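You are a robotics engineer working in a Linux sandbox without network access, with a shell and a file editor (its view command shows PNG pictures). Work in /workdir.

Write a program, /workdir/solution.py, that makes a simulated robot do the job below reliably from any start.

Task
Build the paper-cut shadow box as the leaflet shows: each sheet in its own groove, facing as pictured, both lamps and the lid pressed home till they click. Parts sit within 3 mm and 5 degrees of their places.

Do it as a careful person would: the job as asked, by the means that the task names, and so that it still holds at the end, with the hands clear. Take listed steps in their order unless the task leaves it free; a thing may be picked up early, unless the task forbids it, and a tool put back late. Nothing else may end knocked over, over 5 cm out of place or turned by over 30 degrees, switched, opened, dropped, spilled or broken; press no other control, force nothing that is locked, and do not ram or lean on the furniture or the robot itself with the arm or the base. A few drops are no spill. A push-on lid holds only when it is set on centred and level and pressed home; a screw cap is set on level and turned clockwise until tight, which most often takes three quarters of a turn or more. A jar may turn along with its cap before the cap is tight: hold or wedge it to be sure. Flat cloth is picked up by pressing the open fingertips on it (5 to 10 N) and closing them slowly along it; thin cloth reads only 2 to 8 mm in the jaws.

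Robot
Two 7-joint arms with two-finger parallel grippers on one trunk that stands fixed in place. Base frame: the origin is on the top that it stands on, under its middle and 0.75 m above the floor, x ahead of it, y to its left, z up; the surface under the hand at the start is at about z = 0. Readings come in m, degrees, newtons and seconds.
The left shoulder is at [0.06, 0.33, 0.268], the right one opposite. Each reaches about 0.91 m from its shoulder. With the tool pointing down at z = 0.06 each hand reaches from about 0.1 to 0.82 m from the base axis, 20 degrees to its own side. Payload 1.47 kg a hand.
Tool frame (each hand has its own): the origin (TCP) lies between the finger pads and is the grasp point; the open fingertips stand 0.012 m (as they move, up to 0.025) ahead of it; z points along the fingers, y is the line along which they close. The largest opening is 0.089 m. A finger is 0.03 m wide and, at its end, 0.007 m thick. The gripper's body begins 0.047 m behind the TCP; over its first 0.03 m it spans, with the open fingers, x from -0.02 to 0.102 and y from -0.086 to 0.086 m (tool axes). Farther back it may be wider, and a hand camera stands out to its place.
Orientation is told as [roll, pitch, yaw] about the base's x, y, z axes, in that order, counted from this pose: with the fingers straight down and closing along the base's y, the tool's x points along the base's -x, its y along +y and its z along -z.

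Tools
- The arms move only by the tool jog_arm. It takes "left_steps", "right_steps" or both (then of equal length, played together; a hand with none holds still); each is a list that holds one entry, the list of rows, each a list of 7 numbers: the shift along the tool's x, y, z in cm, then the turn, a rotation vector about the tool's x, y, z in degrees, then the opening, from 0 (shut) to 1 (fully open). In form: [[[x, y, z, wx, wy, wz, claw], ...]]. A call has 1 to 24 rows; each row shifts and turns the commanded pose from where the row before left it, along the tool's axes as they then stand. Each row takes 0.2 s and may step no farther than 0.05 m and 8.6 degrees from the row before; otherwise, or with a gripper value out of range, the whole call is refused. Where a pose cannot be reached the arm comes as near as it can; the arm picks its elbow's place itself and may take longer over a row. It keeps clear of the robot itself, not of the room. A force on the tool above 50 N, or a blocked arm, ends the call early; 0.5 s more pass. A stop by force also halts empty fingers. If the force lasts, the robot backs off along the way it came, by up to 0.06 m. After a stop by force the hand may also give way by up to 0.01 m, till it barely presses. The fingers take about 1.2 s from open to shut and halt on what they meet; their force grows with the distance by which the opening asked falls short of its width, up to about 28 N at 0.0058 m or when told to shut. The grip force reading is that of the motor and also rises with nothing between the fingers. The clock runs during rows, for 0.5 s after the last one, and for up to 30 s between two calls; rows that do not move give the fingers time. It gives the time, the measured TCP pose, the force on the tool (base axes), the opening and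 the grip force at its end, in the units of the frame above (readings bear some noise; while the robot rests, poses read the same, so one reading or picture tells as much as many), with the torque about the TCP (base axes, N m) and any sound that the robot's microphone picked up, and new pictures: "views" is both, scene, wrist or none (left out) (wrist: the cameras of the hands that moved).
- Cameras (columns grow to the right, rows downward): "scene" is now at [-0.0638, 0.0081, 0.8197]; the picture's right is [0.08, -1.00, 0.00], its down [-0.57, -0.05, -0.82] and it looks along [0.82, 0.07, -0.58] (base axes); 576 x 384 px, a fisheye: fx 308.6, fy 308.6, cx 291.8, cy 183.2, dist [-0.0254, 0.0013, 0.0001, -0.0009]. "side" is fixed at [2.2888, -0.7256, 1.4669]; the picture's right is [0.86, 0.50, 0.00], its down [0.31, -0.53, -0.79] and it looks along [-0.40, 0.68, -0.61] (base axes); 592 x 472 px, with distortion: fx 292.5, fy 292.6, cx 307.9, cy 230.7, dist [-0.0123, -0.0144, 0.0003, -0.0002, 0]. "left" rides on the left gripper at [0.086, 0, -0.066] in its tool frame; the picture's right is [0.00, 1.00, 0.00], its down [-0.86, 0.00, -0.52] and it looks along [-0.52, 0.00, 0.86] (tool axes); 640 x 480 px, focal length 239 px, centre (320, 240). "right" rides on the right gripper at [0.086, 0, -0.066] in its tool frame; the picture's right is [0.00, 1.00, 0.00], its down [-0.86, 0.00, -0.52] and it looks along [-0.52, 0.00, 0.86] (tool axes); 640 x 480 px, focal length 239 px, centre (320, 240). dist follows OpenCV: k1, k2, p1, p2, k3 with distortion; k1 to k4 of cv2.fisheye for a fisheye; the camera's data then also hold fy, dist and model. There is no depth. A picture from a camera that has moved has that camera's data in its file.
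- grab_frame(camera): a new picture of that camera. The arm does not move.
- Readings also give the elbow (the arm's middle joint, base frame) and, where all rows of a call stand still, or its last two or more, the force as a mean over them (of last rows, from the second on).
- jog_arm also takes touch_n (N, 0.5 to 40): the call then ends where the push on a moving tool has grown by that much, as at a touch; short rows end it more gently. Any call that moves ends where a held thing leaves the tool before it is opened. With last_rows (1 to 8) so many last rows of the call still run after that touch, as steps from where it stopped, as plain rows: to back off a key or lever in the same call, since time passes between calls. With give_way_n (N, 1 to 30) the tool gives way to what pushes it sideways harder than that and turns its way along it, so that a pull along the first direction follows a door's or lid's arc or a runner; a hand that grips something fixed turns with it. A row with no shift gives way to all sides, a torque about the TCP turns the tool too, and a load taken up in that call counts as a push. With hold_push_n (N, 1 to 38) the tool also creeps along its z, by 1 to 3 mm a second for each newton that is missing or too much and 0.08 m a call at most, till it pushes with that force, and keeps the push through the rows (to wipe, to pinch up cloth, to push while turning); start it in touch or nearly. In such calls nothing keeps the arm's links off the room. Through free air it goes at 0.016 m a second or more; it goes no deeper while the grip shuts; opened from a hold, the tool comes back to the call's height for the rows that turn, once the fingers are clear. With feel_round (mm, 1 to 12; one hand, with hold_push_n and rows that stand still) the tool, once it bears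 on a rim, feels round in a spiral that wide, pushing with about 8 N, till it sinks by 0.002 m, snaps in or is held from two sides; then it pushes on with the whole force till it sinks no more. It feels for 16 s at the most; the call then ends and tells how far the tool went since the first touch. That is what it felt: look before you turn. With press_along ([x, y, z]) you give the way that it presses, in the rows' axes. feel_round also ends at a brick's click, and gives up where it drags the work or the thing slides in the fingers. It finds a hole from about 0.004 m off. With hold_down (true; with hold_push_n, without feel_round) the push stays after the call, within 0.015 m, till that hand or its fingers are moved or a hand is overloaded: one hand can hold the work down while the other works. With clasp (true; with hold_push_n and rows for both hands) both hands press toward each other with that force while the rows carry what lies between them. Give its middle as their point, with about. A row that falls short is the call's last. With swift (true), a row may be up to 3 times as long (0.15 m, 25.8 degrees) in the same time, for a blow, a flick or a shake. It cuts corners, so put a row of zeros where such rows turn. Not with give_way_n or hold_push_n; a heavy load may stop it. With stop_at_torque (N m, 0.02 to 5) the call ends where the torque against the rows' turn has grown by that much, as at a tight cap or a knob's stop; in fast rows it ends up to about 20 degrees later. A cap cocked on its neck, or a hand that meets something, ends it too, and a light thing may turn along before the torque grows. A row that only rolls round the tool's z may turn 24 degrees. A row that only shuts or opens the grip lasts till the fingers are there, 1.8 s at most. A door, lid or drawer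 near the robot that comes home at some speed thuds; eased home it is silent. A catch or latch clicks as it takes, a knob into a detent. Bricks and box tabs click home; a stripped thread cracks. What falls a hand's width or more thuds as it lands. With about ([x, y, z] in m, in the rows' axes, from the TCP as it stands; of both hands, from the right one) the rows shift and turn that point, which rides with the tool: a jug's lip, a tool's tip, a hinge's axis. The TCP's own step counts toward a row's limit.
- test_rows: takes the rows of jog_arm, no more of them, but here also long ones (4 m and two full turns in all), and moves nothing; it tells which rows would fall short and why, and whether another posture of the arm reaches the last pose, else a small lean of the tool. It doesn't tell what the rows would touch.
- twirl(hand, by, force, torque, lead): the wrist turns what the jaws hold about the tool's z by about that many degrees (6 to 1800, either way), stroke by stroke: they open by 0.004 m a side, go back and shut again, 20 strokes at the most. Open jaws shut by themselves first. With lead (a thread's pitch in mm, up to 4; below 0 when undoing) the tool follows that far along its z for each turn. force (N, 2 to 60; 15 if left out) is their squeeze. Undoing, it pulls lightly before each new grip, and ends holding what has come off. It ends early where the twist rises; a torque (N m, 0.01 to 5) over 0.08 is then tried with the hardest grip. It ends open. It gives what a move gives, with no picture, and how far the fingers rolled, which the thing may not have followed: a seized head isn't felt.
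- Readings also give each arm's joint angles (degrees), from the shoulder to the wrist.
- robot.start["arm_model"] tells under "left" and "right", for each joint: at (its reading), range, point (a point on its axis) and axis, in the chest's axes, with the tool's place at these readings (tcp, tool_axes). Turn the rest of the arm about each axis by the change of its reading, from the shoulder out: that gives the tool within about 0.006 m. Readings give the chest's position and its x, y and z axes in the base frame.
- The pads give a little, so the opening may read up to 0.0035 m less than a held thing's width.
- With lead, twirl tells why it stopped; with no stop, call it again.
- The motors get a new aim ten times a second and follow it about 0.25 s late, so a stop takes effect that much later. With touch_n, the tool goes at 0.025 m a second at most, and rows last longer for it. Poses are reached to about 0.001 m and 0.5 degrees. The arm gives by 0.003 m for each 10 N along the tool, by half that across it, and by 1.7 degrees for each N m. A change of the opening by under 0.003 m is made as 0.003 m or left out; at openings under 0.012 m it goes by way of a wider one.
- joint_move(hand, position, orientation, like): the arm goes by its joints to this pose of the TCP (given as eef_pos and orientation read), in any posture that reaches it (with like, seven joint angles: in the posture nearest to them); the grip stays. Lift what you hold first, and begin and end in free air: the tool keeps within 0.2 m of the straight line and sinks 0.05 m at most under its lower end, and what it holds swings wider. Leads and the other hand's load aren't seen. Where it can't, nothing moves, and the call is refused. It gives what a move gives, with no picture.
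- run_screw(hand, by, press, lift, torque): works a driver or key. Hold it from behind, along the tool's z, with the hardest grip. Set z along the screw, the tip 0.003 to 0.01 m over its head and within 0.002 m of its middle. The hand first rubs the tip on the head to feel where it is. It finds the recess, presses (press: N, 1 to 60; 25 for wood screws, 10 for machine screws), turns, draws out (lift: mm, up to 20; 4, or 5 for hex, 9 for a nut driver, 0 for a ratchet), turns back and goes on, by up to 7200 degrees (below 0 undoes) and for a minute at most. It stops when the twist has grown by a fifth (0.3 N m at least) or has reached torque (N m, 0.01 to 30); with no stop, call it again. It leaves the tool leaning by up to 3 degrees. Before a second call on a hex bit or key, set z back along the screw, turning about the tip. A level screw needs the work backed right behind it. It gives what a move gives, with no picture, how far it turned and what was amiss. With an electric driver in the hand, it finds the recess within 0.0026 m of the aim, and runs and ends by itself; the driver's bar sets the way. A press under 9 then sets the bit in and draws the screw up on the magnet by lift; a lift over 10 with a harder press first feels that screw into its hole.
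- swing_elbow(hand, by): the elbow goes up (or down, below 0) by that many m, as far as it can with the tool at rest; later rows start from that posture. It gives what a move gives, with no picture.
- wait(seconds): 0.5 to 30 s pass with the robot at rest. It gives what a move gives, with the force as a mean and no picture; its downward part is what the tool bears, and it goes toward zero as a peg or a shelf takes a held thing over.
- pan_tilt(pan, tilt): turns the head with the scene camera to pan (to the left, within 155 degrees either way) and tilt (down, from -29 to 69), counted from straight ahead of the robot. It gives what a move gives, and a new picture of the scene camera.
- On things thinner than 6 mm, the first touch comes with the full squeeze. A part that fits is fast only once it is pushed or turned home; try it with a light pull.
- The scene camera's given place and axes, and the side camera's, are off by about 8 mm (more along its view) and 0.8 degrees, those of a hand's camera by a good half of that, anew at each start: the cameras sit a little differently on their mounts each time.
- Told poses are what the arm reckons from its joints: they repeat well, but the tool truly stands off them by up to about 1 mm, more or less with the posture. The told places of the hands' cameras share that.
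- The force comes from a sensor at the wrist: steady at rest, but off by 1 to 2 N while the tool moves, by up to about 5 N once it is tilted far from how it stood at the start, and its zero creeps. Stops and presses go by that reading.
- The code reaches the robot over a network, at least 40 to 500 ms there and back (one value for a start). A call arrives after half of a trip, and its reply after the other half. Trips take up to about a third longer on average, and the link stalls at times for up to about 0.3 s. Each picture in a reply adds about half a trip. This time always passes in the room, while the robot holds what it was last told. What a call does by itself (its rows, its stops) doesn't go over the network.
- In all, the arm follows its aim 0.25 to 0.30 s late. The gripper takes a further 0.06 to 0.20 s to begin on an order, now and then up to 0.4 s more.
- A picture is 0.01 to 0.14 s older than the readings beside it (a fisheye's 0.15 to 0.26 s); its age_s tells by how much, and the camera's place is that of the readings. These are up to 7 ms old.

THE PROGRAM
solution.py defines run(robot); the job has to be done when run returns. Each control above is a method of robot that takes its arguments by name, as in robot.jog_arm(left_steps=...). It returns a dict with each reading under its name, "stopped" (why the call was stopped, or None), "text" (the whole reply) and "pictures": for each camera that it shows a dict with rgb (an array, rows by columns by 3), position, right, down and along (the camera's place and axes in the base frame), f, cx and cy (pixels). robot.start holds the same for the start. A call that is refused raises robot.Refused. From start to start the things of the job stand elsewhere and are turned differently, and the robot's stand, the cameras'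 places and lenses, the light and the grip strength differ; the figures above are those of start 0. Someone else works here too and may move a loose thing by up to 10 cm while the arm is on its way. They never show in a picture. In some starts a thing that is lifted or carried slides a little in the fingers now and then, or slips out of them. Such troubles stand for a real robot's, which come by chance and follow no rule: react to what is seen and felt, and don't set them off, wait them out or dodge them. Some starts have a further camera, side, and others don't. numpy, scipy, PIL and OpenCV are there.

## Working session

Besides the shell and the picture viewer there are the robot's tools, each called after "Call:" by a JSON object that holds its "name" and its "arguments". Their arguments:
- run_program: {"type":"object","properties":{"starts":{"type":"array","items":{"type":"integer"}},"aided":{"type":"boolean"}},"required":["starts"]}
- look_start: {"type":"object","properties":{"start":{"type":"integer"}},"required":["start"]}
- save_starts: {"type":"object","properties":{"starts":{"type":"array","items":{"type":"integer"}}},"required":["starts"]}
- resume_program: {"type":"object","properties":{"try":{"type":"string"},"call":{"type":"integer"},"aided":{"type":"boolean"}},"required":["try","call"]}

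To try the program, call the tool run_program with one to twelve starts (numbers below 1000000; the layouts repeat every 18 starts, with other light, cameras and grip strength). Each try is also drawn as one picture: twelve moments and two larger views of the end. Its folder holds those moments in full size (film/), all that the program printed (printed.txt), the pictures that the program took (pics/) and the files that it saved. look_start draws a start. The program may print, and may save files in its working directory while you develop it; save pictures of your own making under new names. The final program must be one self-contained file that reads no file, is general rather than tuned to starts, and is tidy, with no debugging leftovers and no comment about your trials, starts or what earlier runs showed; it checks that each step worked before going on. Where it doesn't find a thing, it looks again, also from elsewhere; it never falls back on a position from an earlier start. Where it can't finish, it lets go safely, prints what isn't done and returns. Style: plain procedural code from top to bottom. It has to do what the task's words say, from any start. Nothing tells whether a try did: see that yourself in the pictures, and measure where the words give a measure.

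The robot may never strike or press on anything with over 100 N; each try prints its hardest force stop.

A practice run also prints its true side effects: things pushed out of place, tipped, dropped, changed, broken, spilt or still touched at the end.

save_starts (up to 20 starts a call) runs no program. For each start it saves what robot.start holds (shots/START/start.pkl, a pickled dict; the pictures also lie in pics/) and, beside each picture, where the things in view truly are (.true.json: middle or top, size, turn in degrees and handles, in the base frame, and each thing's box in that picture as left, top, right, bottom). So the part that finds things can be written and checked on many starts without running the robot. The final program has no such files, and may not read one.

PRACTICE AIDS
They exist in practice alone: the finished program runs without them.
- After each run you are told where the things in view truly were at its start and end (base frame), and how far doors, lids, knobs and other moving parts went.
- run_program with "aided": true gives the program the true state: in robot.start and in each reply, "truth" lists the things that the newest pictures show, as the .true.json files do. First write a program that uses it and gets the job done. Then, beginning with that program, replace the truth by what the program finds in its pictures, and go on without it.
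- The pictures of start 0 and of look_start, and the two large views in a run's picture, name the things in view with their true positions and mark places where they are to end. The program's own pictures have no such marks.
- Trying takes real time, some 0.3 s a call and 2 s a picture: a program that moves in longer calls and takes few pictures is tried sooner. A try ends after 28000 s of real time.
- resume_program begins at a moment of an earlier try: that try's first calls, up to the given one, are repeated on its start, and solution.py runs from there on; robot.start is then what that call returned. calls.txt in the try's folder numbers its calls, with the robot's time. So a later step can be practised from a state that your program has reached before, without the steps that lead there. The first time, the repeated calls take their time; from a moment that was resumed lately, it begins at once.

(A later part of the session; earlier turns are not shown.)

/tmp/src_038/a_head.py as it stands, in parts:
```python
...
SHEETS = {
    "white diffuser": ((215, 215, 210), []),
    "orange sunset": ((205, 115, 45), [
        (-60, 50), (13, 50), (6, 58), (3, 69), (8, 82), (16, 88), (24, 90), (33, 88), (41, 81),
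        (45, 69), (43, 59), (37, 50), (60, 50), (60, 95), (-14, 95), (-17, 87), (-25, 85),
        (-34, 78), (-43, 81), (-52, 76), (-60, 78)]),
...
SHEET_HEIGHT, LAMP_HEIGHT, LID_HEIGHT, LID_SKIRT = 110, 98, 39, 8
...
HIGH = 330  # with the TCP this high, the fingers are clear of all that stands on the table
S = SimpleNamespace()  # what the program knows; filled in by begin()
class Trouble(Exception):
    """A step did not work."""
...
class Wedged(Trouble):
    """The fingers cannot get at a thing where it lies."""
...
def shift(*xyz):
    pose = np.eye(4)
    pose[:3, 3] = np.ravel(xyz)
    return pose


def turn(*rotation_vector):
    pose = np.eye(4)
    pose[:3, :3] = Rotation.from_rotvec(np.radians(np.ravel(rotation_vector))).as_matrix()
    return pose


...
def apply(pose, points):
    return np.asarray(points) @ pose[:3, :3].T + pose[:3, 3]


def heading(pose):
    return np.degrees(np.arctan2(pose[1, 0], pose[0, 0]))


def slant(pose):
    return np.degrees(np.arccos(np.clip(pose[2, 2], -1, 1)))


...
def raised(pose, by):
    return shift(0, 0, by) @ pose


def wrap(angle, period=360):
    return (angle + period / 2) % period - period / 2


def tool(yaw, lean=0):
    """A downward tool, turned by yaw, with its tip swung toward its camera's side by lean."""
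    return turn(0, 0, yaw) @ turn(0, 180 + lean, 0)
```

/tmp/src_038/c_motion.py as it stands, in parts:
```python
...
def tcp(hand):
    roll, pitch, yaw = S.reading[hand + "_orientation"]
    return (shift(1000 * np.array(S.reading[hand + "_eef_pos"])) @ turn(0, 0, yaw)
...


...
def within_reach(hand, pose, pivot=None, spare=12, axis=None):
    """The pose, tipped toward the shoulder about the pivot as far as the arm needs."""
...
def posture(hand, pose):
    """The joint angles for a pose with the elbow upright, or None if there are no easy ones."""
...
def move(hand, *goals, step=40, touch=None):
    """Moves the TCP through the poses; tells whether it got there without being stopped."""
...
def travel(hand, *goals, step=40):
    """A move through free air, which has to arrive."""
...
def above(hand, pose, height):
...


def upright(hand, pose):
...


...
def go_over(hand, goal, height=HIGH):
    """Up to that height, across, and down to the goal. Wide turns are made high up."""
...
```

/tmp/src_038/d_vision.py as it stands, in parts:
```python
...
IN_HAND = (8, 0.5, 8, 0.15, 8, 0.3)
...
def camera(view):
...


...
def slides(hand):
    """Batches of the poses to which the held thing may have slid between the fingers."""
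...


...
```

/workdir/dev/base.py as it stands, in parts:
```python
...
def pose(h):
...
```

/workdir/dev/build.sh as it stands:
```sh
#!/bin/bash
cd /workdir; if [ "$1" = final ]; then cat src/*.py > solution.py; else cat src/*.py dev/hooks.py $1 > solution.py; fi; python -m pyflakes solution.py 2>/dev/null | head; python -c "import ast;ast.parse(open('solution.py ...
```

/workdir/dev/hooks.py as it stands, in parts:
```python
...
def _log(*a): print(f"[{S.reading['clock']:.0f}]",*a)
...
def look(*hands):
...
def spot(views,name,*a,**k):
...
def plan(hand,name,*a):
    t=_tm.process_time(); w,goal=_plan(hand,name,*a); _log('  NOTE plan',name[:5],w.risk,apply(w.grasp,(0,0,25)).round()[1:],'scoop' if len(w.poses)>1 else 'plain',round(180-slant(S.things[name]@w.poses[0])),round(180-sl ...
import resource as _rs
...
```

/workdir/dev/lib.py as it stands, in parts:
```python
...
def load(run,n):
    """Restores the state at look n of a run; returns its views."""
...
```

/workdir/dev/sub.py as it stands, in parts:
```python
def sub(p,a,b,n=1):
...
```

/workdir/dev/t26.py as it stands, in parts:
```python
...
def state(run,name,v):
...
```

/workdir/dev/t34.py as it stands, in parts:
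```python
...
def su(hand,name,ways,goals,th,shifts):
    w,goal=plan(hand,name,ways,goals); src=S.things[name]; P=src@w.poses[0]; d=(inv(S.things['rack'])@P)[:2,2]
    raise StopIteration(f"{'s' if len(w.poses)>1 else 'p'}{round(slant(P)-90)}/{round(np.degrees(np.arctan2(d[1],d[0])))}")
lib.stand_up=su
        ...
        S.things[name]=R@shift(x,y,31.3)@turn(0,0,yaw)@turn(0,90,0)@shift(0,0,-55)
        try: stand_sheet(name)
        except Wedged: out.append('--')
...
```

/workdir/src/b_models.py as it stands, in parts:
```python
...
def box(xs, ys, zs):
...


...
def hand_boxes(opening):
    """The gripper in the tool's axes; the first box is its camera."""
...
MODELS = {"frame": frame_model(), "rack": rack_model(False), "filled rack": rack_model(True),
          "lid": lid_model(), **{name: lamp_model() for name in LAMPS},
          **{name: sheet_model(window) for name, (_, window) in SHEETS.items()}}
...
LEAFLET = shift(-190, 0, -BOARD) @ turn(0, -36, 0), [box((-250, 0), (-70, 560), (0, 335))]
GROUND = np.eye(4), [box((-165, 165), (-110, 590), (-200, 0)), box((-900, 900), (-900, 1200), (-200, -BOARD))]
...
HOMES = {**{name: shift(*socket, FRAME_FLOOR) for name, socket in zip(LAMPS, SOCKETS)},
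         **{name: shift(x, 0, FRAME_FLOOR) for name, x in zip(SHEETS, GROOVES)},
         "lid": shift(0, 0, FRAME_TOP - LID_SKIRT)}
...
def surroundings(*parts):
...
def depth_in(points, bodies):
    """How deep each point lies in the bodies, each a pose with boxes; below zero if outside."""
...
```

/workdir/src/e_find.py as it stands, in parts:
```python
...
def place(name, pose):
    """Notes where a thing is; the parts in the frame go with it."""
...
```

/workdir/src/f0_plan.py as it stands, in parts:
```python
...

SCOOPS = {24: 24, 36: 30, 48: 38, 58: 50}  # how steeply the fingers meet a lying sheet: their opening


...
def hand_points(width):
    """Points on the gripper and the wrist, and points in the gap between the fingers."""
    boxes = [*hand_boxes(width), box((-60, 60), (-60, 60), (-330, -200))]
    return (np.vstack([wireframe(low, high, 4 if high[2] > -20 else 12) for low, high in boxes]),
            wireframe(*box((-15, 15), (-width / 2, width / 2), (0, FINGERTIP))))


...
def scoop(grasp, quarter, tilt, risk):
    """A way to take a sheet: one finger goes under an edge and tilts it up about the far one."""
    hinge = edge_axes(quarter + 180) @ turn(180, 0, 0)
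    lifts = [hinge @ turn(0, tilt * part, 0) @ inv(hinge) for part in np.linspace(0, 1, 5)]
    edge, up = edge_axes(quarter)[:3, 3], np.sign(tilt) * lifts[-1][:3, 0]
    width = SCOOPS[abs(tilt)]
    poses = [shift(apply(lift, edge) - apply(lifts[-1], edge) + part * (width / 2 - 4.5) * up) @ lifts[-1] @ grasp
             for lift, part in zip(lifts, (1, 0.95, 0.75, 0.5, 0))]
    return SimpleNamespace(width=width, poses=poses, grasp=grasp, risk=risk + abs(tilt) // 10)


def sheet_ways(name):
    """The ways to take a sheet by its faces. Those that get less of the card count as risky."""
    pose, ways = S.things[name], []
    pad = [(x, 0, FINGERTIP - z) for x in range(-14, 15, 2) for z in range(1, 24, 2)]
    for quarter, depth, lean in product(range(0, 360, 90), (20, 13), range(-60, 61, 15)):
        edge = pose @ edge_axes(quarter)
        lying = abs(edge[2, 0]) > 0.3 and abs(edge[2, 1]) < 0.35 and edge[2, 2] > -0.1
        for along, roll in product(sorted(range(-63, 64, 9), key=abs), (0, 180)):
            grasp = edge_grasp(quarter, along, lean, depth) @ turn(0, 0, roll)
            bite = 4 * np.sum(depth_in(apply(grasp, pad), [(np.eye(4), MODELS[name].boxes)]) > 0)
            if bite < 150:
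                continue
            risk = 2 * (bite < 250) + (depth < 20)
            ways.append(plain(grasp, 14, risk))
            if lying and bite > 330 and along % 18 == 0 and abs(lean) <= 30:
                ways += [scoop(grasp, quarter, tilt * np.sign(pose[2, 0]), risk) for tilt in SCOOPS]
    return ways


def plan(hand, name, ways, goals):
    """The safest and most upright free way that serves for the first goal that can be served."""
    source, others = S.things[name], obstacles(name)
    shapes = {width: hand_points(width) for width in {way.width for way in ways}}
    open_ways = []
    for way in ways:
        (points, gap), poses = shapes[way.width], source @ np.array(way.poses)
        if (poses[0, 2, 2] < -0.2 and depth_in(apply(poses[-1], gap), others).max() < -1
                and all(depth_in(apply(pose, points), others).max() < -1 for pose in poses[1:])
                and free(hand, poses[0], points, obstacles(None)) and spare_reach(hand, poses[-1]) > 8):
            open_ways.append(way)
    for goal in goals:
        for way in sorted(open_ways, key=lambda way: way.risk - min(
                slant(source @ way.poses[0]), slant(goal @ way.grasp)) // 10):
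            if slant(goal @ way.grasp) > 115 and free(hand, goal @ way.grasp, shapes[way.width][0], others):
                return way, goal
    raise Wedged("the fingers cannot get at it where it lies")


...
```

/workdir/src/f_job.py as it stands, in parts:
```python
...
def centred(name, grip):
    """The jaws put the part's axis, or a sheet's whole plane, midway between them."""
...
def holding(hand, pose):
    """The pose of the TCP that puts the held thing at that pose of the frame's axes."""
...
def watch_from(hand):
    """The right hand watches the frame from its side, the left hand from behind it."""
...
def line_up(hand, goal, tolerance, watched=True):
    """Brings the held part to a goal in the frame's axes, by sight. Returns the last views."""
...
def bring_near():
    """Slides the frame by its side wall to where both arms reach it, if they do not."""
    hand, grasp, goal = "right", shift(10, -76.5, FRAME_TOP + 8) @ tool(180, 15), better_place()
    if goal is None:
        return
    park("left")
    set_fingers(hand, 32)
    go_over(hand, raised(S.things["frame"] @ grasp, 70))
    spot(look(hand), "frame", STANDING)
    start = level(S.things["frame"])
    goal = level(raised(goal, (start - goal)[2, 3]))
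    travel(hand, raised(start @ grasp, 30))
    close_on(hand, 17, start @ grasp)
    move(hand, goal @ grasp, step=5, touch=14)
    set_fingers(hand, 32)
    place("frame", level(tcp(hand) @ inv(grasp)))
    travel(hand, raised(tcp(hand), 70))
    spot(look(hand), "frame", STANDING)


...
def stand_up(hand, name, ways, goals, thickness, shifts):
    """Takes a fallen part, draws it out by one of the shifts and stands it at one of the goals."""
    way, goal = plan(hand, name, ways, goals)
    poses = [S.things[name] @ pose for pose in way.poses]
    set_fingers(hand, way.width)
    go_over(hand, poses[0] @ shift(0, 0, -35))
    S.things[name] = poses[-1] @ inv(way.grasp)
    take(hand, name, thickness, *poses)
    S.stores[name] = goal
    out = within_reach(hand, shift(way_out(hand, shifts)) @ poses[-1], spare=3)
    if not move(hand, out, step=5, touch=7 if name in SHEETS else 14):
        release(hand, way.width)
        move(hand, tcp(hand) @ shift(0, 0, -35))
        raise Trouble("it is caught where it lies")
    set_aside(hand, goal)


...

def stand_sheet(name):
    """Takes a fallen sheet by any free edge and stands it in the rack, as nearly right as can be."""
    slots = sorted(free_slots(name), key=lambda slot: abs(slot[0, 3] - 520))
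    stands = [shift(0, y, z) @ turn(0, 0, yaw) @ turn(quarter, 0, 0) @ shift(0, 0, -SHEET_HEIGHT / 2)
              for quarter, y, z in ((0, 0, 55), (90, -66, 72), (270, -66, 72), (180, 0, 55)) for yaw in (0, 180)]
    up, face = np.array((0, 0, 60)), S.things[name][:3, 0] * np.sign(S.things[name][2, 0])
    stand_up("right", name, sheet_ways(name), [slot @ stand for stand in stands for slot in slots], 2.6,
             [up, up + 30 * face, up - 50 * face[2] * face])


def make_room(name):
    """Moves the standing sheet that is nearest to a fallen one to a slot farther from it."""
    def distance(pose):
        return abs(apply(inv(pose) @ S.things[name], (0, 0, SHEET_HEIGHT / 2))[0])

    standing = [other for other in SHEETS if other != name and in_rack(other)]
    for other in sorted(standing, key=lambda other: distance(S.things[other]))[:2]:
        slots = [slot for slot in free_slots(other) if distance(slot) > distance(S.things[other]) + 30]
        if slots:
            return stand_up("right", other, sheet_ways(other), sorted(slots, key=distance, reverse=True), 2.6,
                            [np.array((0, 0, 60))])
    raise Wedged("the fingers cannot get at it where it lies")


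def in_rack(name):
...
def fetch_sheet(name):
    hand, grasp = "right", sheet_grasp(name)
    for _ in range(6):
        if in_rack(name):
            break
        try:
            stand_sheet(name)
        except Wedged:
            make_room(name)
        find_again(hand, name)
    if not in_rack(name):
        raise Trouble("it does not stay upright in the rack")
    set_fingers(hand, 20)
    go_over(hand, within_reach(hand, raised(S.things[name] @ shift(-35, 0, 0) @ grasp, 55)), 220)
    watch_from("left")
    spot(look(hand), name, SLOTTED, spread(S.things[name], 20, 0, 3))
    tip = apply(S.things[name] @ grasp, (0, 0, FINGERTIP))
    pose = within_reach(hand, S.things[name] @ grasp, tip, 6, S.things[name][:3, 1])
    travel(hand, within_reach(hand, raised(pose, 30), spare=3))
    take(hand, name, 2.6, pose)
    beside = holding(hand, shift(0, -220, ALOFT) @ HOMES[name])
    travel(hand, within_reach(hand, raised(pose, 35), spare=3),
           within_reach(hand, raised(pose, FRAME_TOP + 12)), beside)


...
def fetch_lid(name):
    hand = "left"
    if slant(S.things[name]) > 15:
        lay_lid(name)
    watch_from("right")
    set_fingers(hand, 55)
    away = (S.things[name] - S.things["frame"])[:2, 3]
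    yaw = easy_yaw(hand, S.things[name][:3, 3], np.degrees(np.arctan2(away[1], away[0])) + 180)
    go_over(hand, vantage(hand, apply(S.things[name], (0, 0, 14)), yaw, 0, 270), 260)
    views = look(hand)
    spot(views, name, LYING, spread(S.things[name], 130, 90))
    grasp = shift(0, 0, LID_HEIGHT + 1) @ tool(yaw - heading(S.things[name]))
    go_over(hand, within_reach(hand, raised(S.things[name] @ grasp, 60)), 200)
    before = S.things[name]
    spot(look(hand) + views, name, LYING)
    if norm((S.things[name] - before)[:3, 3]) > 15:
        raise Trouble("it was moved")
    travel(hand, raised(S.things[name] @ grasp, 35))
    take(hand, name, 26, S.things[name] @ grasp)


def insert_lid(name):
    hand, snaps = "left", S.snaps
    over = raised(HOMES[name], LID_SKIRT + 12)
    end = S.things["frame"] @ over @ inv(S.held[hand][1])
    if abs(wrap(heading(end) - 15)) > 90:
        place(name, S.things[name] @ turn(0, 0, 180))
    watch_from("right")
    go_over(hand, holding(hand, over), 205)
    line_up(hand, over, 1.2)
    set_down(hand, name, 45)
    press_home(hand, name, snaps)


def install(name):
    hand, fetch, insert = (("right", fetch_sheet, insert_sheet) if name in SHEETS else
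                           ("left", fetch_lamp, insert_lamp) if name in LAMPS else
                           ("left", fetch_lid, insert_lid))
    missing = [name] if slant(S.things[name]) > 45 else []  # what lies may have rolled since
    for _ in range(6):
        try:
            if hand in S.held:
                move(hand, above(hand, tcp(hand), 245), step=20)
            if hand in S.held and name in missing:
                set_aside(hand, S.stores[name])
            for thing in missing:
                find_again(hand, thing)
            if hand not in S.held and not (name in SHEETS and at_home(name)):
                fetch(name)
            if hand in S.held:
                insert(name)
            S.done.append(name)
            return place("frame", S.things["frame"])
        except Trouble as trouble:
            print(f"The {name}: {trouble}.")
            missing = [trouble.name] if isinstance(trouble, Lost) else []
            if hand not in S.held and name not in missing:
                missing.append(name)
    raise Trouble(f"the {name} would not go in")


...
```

View /workdir/view/m.png

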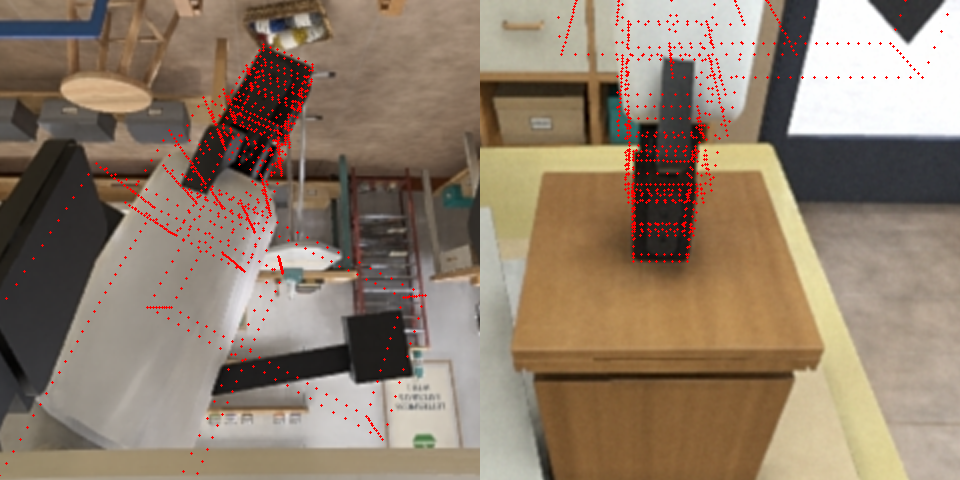

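```bash
cd /workdir/dev; cat > t37.py <<'E'
from t26 import *
def dist(P,pose,boxes):
    o=apply(inv(pose),P); return np.min([norm(np.maximum(np.maximum(l-o,o-h),0),axis=1) for l,h in boxes],0)
def su(hand,name,ways,goals,th,shifts):
    w,goal=plan(hand,name,ways,goals); back=S.things[name]@w.poses[0]@shift(0,0,-35); R=S.things['rack']
    print(' back',back[:3,3].round(),'z',back[:3,2].round(2),'x',back[:3,0].round(2),'w',w.width,'posture',posture(hand,back).round(),'high',posture(hand,above(hand,back,HIGH)).round())
    p=hand_points(w.width)[0]
    for n,b in [*[(n,(q,MODELS[n].boxes)) for n,q in S.things.items()],*zip(('leaf','ground'),surroundings(LEAFLET,GROUND))]:
        d=dist(apply(back,p),*b)
        if d.min()<30: print('    ',n,d.min().round(),p[d.argmin()].round())
lib.stand_up=su
for run,name,v in [('039_start1','gold pane',64),('039_start14','gold pane',62),('039_start17','black fir',61)]:
    state(run,name,v); print(run); stand_sheet(name)
E
python t37.py; for s in 1 14 17; do grep -n -B2 -A1 -i "force" ../runs/039_start$s/calls.txt | cut -c1-200 | head -5; done
```

```text
039_start1
 back [ 536. -110.   95.] z [-0.06 -0.29 -0.95] x [ 1.   -0.09 -0.04] w 50 posture [ 30.  28.   0. 101. -15.  64.  42.] high [ 31.  20.   0.  73. -13.  98.  35.]
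     frame 3.0 [-19. -56. -60.]
     white diffuser 25.0 [-42. -48. -72.]
     orange sunset 22.0 [-19. -56. -60.]
     purple mountain 17.0 [-19. -56. -60.]
     green hill 18.0 [-10. -56. -60.]
     blue boat 19.0 [  0. -56. -60.]
     black fir 22.0 [ 10. -56. -60.]
     gold pane 18.0 [ -8. -25.  22.]
039_start14
 back [ 560. -260.   83.] z [-0.61 -0.34 -0.71] x [-0.3   0.94 -0.19] w 38 posture [ 14.  56.   0.  60. -11. 107. -89.] high [ 15.  39.   0.  45. -14. 125. -92.]
     frame 7.0 [102. -22. -79.]
     rack 23.0 [16. 30.  6.]
     green hill 30.0 [102. -22. -58.]
     blue boat 24.0 [102. -22. -68.]
     black fir 20.0 [102. -22. -79.]
     gold pane 15.0 [15. 19. 23.]
039_start17
 back [ 612. -248.   86.] z [ 0.48 -0.47 -0.74] x [ 0.22  0.88 -0.42] w 50 posture [ 18.  22.   0. 120. -72.  39.  -7.] high [ 21.   1.   0. 110. -46.  58. -41.]
     frame 18.0 [ 102.   22. -110.]
     gold pane 6.0 [-19. -56. -60.]
     black fir 13.0 [ 15. -25.  22.]
```

```bash
cd /workdir/runs; grep -B3 "it is caught" 039_start0/log.txt 039_start5/log.txt | grep "jog\|swing" | cut -c1-230 | head -6; tail -12 039_start0/log.txt | cut -c1-140 | head -5; grep "orange\|black fir" 039_start0/log.txt | grep "TROUBLE" | cut -c1-100 | head -8; cd ../dev; cat > t38.py <<'E'
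from lib import *
load('039_start5',144); hand='left'; name='lid'
yaw=heading(tcp(hand))+180; T=S.things[name]@shift(0,0,LID_HEIGHT+1)@tool(yaw-heading(S.things[name])); print('yaw',yaw,S.reading['left_joint angles'],heading(S.things[name]))
S.held[hand]=name,centred(name,inv(T)@S.things[name]),26; S.aim[hand]=T
for flip in (0,180):
    g=S.things['frame']@raised(HOMES[name],20)@turn(0,0,flip)@inv(S.held[hand][1]); g=within_reach(hand,g,spare=3)
    for h in (205,330,350):
        a=above(hand,g,h); print(flip,round(heading(g)),h,round(180-slant(a)),[None if (p:=posture(hand,within_reach(hand,e@turn(0,0,s)))) is None else p.round()[[3,6]].tolist() for e in (a,upright(hand,a)) for s in (0,16,-16)])
print(S.arm[hand].limits[6])
E
python t38.py; tail -12 ../runs/039_start5/calls.txt | cut -c1-150
```

```text
039_start0/log.txt-[932]   swing right False [  8. -12.  -2. 113.  -0.  79.  96.] -> [ -14.   -1.  -13.  108.   39.   96. -125.] [-0. -0. -0. -0.  0. -0.] []
039_start0/log.txt-[940]   jog r {'touch_n': 7} [ 478.2 -335.7  101.2] F [-0.1, 0.2, 0.1] T [-0.04, -0.03, 0.0] op 2.5 ['stopped in row 2']
039_start5/log.txt-[1404]   swing right False [ 12.   0. -25. 100.   0.  80.  77.] -> [ -36.   28.   -1.   69.   35.  112. -125.] [-0.  0. -1.  0. -0.  0.] []
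039_start5/log.txt-[1412]   jog r {'touch_n': 7} [ 530.1 -479.3  119.1] F [2.8, -0.1, -1.4] T [0.07, -0.06, -0.01] op 2.9 ['stopped in row 7']
[894]   swing right False [ 30.  -6.  -8. 107.  -1.  80. 110.] -> [  26.  -21.   -2.  121.   -0.   80. -137.] [-0. -0. -0. -0.  0.  0.] []
[909]   NOTE found black fir in frame axes [-138.  -21.   71.   90.   -2.    2.] v91 ([0.476, -0.273, 0.084], 90, 'err', array([ 0.,  1., -1
[909] stand_up right black fir
[909]   NOTE plan black 0 [  0. 101.] plain 45 45 goal [-90.  -0.   0.  -0.  -0.   0.] 10s
[932]   swing right False [  8. -12.  -2. 113.  -0.  79.  96.] -> [ -14.   -1.  -13.  108.   39.   96. -125.] [-0. -0. -0. -0.  0. -0.] []
[234]   TROUBLE in insert_sheet : the orange sunset is not where it was
[344]   TROUBLE in fetch_sheet : the orange sunset is not where it was
[392]   TROUBLE in fetch_sheet : the orange sunset is not where it was
[569]   TROUBLE in fetch_sheet : the black fir is not where it was
yaw 3.3000000000000114 [31.7, 43.3, 1.6, 54.7, -3.2, 79.3, -143.4] 1.8204875294306546
0 -176 205 0 [[46.0, -144.0], [46.0, -160.0], [46.0, -128.0], [46.0, -144.0], [46.0, -160.0], [46.0, -128.0]]
0 -176 330 11 [[46.0, -144.0], [47.0, -160.0], [46.0, -128.0], [46.0, -144.0], [45.0, -160.0], [46.0, -128.0]]
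0 -176 350 13 [[46.0, -144.0], [46.0, -160.0], [46.0, -128.0], [46.0, -143.0], [46.0, -159.0], [46.0, -127.0]]
180 4 205 0 [[45.0, 36.0], [45.0, 20.0], [45.0, 52.0], [46.0, 36.0], [46.0, 20.0], [46.0, 52.0]]
180 4 330 11 [[46.0, 36.0], [46.0, 20.0], [46.0, 52.0], [45.0, 36.0], [45.0, 20.0], [45.0, 52.0]]
180 4 350 13 [[46.0, 36.0], [46.0, 20.0], [46.0, 52.0], [46.0, 37.0], [46.0, 21.0], [46.0, 53.0]]
[-175.  175.]
768 1693.5 s jog_arm
769 1694.4 s jog_arm
770 1696.2 s jog_arm
771 1697.0 s jog_arm
772 1698.0 s jog_arm
773 1700.3 s jog_arm
774 1701.9 s jog_arm
775 1702.9 s jog_arm
776 1704.7 s jog_arm
777 1708.3 s jog_arm
778 1709.3 s jog_arm
779 1710.7 s jog_arm
```

```bash
cd /workdir; python - <<'E'
import sys; sys.path.insert(0,'dev')
from sub import sub
sub('src/f0_plan.py','''SCOOPS = {24: 24, 36: 30, 48: 38, 58: 50}  # how steeply the fingers meet a lying sheet: their opening
''','''SCOOPS = {24: 24, 36: 30, 46: 37, 56: 47}  # how steeply the fingers meet a lying sheet: their opening
STEEP = 56  # from fingers this steep a sheet slides off, unless its far edge has met a slot
''',1)
sub('src/f0_plan.py','''    boxes = [*hand_boxes(width), box((-60, 60), (-60, 60), (-330, -200))]
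''','''    knuckles = 45 + 0.47 * width
    boxes = [*hand_boxes(width), box((-22, 22), (-knuckles, knuckles), (-80, -40)),
             box((-36, 116), (-28, 28), (-110, -48)), box((-60, 60), (-60, 60), (-330, -200))]
''',1)
sub('src/f0_plan.py','risk=risk + abs(tilt) // 10','risk=risk + abs(tilt) // 6 - 2',1)
sub('src/f0_plan.py','def sheet_ways(name):','def sheet_ways(name, steep=False):',1)
sub('src/f0_plan.py','''                ways += [scoop(grasp, quarter, tilt * np.sign(pose[2, 0]), risk) for tilt in SCOOPS]
''','''                ways += [scoop(grasp, quarter, tilt * np.sign(pose[2, 0]), risk)
                         for tilt in SCOOPS if (tilt == STEEP) == steep]
''',1)
sub('src/f0_plan.py','''        if (poses[0, 2, 2] < -0.2 and depth_in(apply(poses[-1], gap), others).max() < -1
''','''        if (poses[0, 2, 2] < -0.2 and all(depth_in(apply(pose, gap), others).max() < -1 for pose in poses)
''',1)
sub('src/f_job.py','''    go_over(hand, poses[0] @ shift(0, 0, -35))
    S.things[name] = poses[-1] @ inv(way.grasp)
''','''    back = poses[0] @ shift(0, 0, -35)
    over = within_reach(hand, raised(back, 110), spare=3)
    go_over(hand, over)
    if not move(hand, raised(back, 30), back, step=5, touch=5):
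        move(hand, over)
        raise Trouble("the hand met something on the way to it")
    S.things[name] = poses[-1] @ inv(way.grasp)
''',1)
sub('src/f_job.py','touch=7 if name in SHEETS else 14','touch=14',1)
sub('src/f_job.py','def stand_sheet(name):','def stand_sheet(name, steep=False):',1)
sub('src/f_job.py','''    stand_up("right", name, sheet_ways(name), [slot @ stand for stand in stands for slot in slots], 2.6,
             [up, up + 30 * face, up - 50 * face[2] * face])
''','''    stand_up("right", name, sheet_ways(name, steep), [slot @ stand for stand in stands for slot in slots],
             2.6, [up, up + 30 * face, up - 50 * face[2] * face])
''',1)
sub('src/f_job.py','''    """Moves the standing sheet that is nearest to a fallen one to a slot farther from it."""
''','''    """Moves a standing sheet that is near a fallen one to a farther slot. Tells whether there was one."""
''',1)
sub('src/f_job.py','''        if slots:
            return stand_up("right", other, sheet_ways(other), sorted(slots, key=distance, reverse=True), 2.6,
                            [np.array((0, 0, 60))])
    raise Wedged("the fingers cannot get at it where it lies")
''','''        if slots:
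            stand_up("right", other, sheet_ways(other), sorted(slots, key=distance, reverse=True), 2.6,
                     [np.array((0, 0, 60))])
            return True
    return False
''',1)
sub('src/f_job.py','''        except Wedged:
            make_room(name)
''','''        except Wedged:
            if not make_room(name):
                stand_sheet(name, steep=True)
''',1)
sub('src/f_job.py','''    away = (S.things[name] - S.things["frame"])[:2, 3]
''','''    away = (S.things[name] - S.things["frame"] @ shift(-30, 0, 0))[:2, 3]
''',1)
sub('src/f_job.py','''    end = S.things["frame"] @ over @ inv(S.held[hand][1])
    if abs(wrap(heading(end) - 15)) > 90:
        place(name, S.things[name] @ turn(0, 0, 180))
    watch_from("right")
    go_over(hand, holding(hand, over), 205)
    line_up(hand, over, 1.2)
''','''    if abs(wrap(heading(S.things["frame"] @ over @ inv(S.held[hand][1])) - 15)) > 90:
        place(name, S.things[name] @ turn(0, 0, 180))
    # Right over the frame, the lid would hide it from the hand's camera.
    short = shift(-70 * S.held[hand][1][0, :3] * (1, 1, 0)) @ raised(over, 10)
    watch_from("right")
    go_over(hand, holding(hand, short), 205)
    line_up(hand, short, 5)
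    travel(hand, holding(hand, over))
    spot(look(hand, "right"), name, IN_HAND, slides(hand))
    travel(hand, holding(hand, over))
''',1)
sub('src/f_job.py','''rolled since
    for _ in range(6):''','''rolled since
    for _ in range(10):''',1)
E
cat >> dev/hooks.py <<'E'
_begin=begin
class _Spy:
    def __init__(s,r): s.r=r
    def __getattr__(s,k): return getattr(s.r,k)
    def joint_move(s,**k):
        try: return s.r.joint_move(**k)
        except s.r.Refused as e: _log('  NOTE refused',k['hand'],str(e)[:200]); raise
def begin(robot): _begin(robot); S.robot=_Spy(robot)
E
cd dev; sed -i 's/        try: stand_sheet(name)$/        try:\n            try: stand_sheet(name)\n            except Wedged: stand_sheet(name,True)/' t34.py; sed -i 's/round(slant(P)-90)/w.width/' t34.py; (python t34.py "[(514,-190),(614,-190)]" & python t34.py "[(564,-239),(664,-240)]"; wait) | sort; grep -h "swing left NOTE held" ../runs/03*/log.txt | wc -l
```

```text
514 -190 0 ['s30/-144', 's37/-159', 's37/140', 's30/-18', 's30/-18']
514 -190 25 ['s37/-155', 's37/-155', 's37/115', 's37/115', 's24/99']
564 -239 0 ['s37/-159', 's37/140', 's37/-40', 's37/40', 's37/40']
564 -239 25 ['s37/-155', 's37/115', 's37/115', 's30/43', 's30/97']
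614 -190 0 ['s37/140', 's37/-40', 's37/-40', 's37/40', 's37/40']
614 -190 25 ['s37/-44', 's37/115', 's30/43', 's37/-15', 's37/-15']
664 -240 0 ['s47/134', 's37/-40', 's37/-40', 's37/40', 's37/40']
664 -240 25 ['s37/-44', 's37/65', 's30/43', 's30/43', 's30/43']
20
```

```bash
cd /workdir; python - <<'E'
import sys; sys.path.insert(0,'dev')
from sub import sub
sub('src/f0_plan.py','(20, 13), range(-60, 61, 15)):','(20, 13), sorted(range(-60, 61, 15), key=abs)):',1)
sub('dev/hooks.py',"'scoop' if len(w.poses)>1 else 'plain'","f'scoop{w.width}' if len(w.poses)>1 else 'plain'",1)
E
dev/build.sh dev/x_flat.py
```

```text
1790 solution.py
```

Call:
{"name": "run_program", "arguments": {"starts": [1,3,17,5,14], "aided": true}}

```text
start 1: the program ran to its end; ended at 922 s after 445 calls; force stops 0; side effects: none; picture: runs/040_start1/film.png
truly, at the start (base frame, m): grooved frame middle [0.51, 0.051, 0.074], turned 93.0 degrees; gold-edged pane middle [0.559, -0.187, 0.067], turned 93.0 degrees; black fir cutout middle [0.469, -0.192, 0.067], turned 93.0 degrees; blue boat cutout middle [0.649, -0.182, 0.067], turned 93.0 degrees; green hill cutout middle [0.424, -0.195, 0.067], turned 93.0 degrees; purple mountain cutout middle [0.604, -0.184, 0.067], turned 93.0 degrees; orange sunset cutout middle [0.514, -0.19, 0.067], turned 93.0 degrees; white diffuser middle [0.379, -0.197, 0.067], turned 93.0 degrees; battery lamp middle [0.379, 0.233, 0.061], turned 93.0 degrees; battery lamp middle [0.374, 0.323, 0.061], turned 93.0 degrees; oak lid middle [0.555, 0.278, 0.031], turned -90.0 degrees; leaflet middle [0.187, 0.016, 0.133], turned 94.0 degrees; shadow box board middle [0.5, 0.05, 0.021], turned 93.0 degrees
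truly, at the end (base frame, m): grooved frame middle [0.51, 0.05, 0.074], turned 93.0 degrees; gold-edged pane middle [0.386, -0.196, 0.043], turned 92.0 degrees; black fir cutout middle [0.555, 0.052, 0.079], turned 93.0 degrees; blue boat cutout middle [0.542, 0.051, 0.079], turned 93.0 degrees; green hill cutout middle [0.529, 0.05, 0.079], turned 93.0 degrees; purple mountain cutout middle [0.516, 0.049, 0.079], turned 93.0 degrees; orange sunset cutout middle [0.503, 0.05, 0.079], turned 93.0 degrees; white diffuser middle [0.49, 0.048, 0.079], turned 93.0 degrees; battery lamp middle [0.468, 0.011, 0.073], turned 93.0 degrees; battery lamp middle [0.464, 0.083, 0.073], turned 86.0 degrees; oak lid middle [0.555, 0.278, 0.031], turned -90.0 degrees
Not done: gold pane, lid

start 3: the program ran to its end; ended at 1561 s after 721 calls; force stops 0; side effects: none; picture: runs/040_start3/film.png
truly, at the start (base frame, m): grooved frame middle [0.56, 0.051, 0.074], turned 93.0 degrees; gold-edged pane middle [0.609, -0.187, 0.067], turned 93.0 degrees; black fir cutout middle [0.519, -0.192, 0.067], turned 93.0 degrees; blue boat cutout middle [0.699, -0.182, 0.067], turned 93.0 degrees; green hill cutout middle [0.474, -0.195, 0.067], turned 93.0 degrees; purple mountain cutout middle [0.654, -0.184, 0.067], turned 93.0 degrees; orange sunset cutout middle [0.564, -0.19, 0.067], turned 93.0 degrees; white diffuser middle [0.429, -0.197, 0.067], turned 93.0 degrees; battery lamp middle [0.429, 0.233, 0.061], turned 93.0 degrees; battery lamp middle [0.424, 0.323, 0.061], turned 93.0 degrees; oak lid middle [0.596, 0.288, 0.031], turned 93.0 degrees; tied bouquet middle [0.087, -0.622, 0.221], turned 90.0 degrees; glass jar middle [0.103, -0.615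, 0.079], turned 90.0 degrees; leaflet middle [0.208, -0.023, 0.133], turned 102.0 degrees; shadow box board middle [0.55, 0.05, 0.021], turned 93.0 degrees; red t-shirt middle [0.581, -0.719, 0.032], its own corners (two of the hem, then the upper outer ends) [[0.66, -0.71, 0.001], [0.589, -0.722, 0.001], [0.526, -0.623, 0.001], [0.64, -0.792, 0.001]], the middle of its top edge [0.496, -0.701, 0.005], 20% lying open
truly, at the end (base frame, m): grooved frame middle [0.559, 0.05, 0.074], turned 93.0 degrees; gold-edged pane middle [0.618, 0.052, 0.079], turned 93.0 degrees; black fir cutout middle [0.605, 0.053, 0.079], turned 93.0 degrees; blue boat cutout middle [0.592, 0.053, 0.079], turned 93.0 degrees; green hill cutout middle [0.579, 0.05, 0.079], turned 93.0 degrees; purple mountain cutout middle [0.565, 0.051, 0.079], turned 93.0 degrees; orange sunset cutout middle [0.553, 0.049, 0.079], turned 93.0 degrees; white diffuser middle [0.54, 0.049, 0.079], turned 93.0 degrees; oak lid middle [0.56, 0.05, 0.148], turned 93.0 degrees
The shadow box is built.

start 17: the program ran to its end; ended at 1185 s after 512 calls; force stops 0; side effects: none; picture: runs/040_start17/film.png
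truly, at the start (base frame, m): grooved frame middle [0.66, 0.001, 0.074], turned 93.0 degrees; gold-edged pane middle [0.709, -0.237, 0.067], turned 93.0 degrees; black fir cutout middle [0.619, -0.242, 0.067], turned 93.0 degrees; blue boat cutout middle [0.799, -0.232, 0.067], turned 93.0 degrees; green hill cutout middle [0.574, -0.245, 0.067], turned 93.0 degrees; purple mountain cutout middle [0.754, -0.234, 0.067], turned 93.0 degrees; orange sunset cutout middle [0.664, -0.24, 0.067], turned 93.0 degrees; white diffuser middle [0.529, -0.247, 0.067], turned 93.0 degrees; battery lamp middle [0.529, 0.183, 0.061], turned 93.0 degrees; battery lamp middle [0.524, 0.273, 0.061], turned 93.0 degrees; oak lid middle [0.687, 0.238, 0.031], turned 127.0 degrees; leaflet middle [0.32, 0.084, 0.133], turned 100.0 degrees; shadow box board middle [0.65, 0.0, 0.021], turned 93.0 degrees
truly, at the end (base frame, m): grooved frame middle [0.659, 0.0, 0.074], turned 93.0 degrees; gold-edged pane middle [0.609, -0.245, 0.043], turned 93.0 degrees; black fir cutout middle [0.704, 0.002, 0.079], turned 93.0 degrees; blue boat cutout middle [0.691, 0.001, 0.079], turned 93.0 degrees; green hill cutout middle [0.678, 0.001, 0.079], turned 93.0 degrees; purple mountain cutout middle [0.665, 0.001, 0.079], turned 93.0 degrees; orange sunset cutout middle [0.653, -0.001, 0.079], turned 93.0 degrees; white diffuser middle [0.639, 0.0, 0.079], turned 93.0 degrees; battery lamp middle [0.617, -0.038, 0.073], turned 93.0 degrees; battery lamp middle [0.613, 0.034, 0.073], turned 93.0 degrees; oak lid middle [0.687, 0.238, 0.031], turned 127.0 degrees; tied bouquet middle [0.187, -0.67, 0.222], turned 84.0 degrees; leaflet middle [0.32, 0.084, 0.133], turned 100.0 degrees
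Not done: gold pane, lid

start 5: the program ran to its end; ended at 1512 s after 698 calls; force stops 0; side effects: none; picture: runs/040_start5/film.png
truly, at the start (base frame, m): grooved frame middle [0.691, -0.095, 0.074], turned 102.0 degrees; gold-edged pane middle [0.709, -0.337, 0.067], turned 93.0 degrees; black fir cutout middle [0.619, -0.342, 0.067], turned 93.0 degrees; blue boat cutout middle [0.799, -0.332, 0.067], turned 93.0 degrees; green hill cutout middle [0.574, -0.345, 0.067], turned 93.0 degrees; purple mountain cutout middle [0.754, -0.334, 0.067], turned 93.0 degrees; orange sunset cutout middle [0.664, -0.339, 0.067], turned 93.0 degrees; white diffuser middle [0.529, -0.347, 0.067], turned 93.0 degrees; battery lamp middle [0.56, 0.146, 0.023], turned 138.0 degrees; battery lamp middle [0.521, 0.19, 0.063], turned 91.0 degrees; oak lid middle [0.706, 0.155, 0.031], turned 163.0 degrees; tied bouquet middle [0.187, -0.772, 0.221], turned 90.0 degrees; leaflet middle [0.353, 0.0, 0.039], turned -172.0 degrees; glass jar middle [0.203, -0.765, 0.079], turned 90.0 degrees
truly, at the end (base frame, m): grooved frame middle [0.655, -0.026, 0.074], turned 93.0 degrees; gold-edged pane middle [0.713, -0.023, 0.079], turned 93.0 degrees; black fir cutout middle [0.699, -0.024, 0.079], turned 93.0 degrees; blue boat cutout middle [0.687, -0.025, 0.079], turned 93.0 degrees; green hill cutout middle [0.674, -0.025, 0.079], turned 93.0 degrees; purple mountain cutout middle [0.661, -0.027, 0.079], turned 93.0 degrees; orange sunset cutout middle [0.647, -0.026, 0.079], turned 93.0 degrees; white diffuser middle [0.635, -0.028, 0.079], turned 93.0 degrees; battery lamp middle [0.613, -0.064, 0.073], turned 88.0 degrees; oak lid middle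 [0.655, -0.027, 0.148], turned 93.0 degrees; shadow box board middle [0.651, -0.099, 0.021], turned 93.0 degrees
The shadow box is built.

start 14: the program ran to its end; ended at 1228 s after 600 calls; force stops 0; side effects: none; picture: runs/040_start14/film.png
truly, at the start (base frame, m): grooved frame middle [0.51, -0.049, 0.074], turned 93.0 degrees; gold-edged pane middle [0.559, -0.287, 0.067], turned 93.0 degrees; black fir cutout middle [0.469, -0.292, 0.067], turned 93.0 degrees; blue boat cutout middle [0.649, -0.282, 0.067], turned 93.0 degrees; green hill cutout middle [0.424, -0.295, 0.067], turned 93.0 degrees; purple mountain cutout middle [0.604, -0.284, 0.067], turned 93.0 degrees; orange sunset cutout middle [0.514, -0.29, 0.067], turned 93.0 degrees; white diffuser middle [0.379, -0.297, 0.067], turned 93.0 degrees; battery lamp middle [0.379, 0.133, 0.061], turned 93.0 degrees; battery lamp middle [0.374, 0.223, 0.061], turned 93.0 degrees; oak lid middle [0.579, 0.191, 0.031], turned -47.0 degrees; leaflet middle [0.186, 0.041, 0.133], turned 97.0 degrees; shadow box board middle [0.5, -0.05, 0.021], turned 93.0 degrees
truly, at the end (base frame, m): grooved frame middle [0.51, -0.05, 0.074], turned 93.0 degrees; gold-edged pane middle [0.568, -0.047, 0.079], turned 93.0 degrees; black fir cutout middle [0.556, -0.048, 0.079], turned 93.0 degrees; blue boat cutout middle [0.542, -0.047, 0.079], turned 93.0 degrees; green hill cutout middle [0.529, -0.05, 0.079], turned 93.0 degrees; purple mountain cutout middle [0.517, -0.05, 0.079], turned 93.0 degrees; orange sunset cutout middle [0.504, -0.051, 0.079], turned 93.0 degrees; white diffuser middle [0.491, -0.052, 0.079], turned 93.0 degrees; battery lamp middle [0.468,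 -0.088, 0.073], turned 93.0 degrees; battery lamp middle [0.464, -0.016, 0.073], turned 93.0 degrees; oak lid middle [0.511, -0.05, 0.148], turned -87.0 degrees; shadow box board middle [0.5, -0.05, 0.021], turned 93.0 degrees
The shadow box is built.
```

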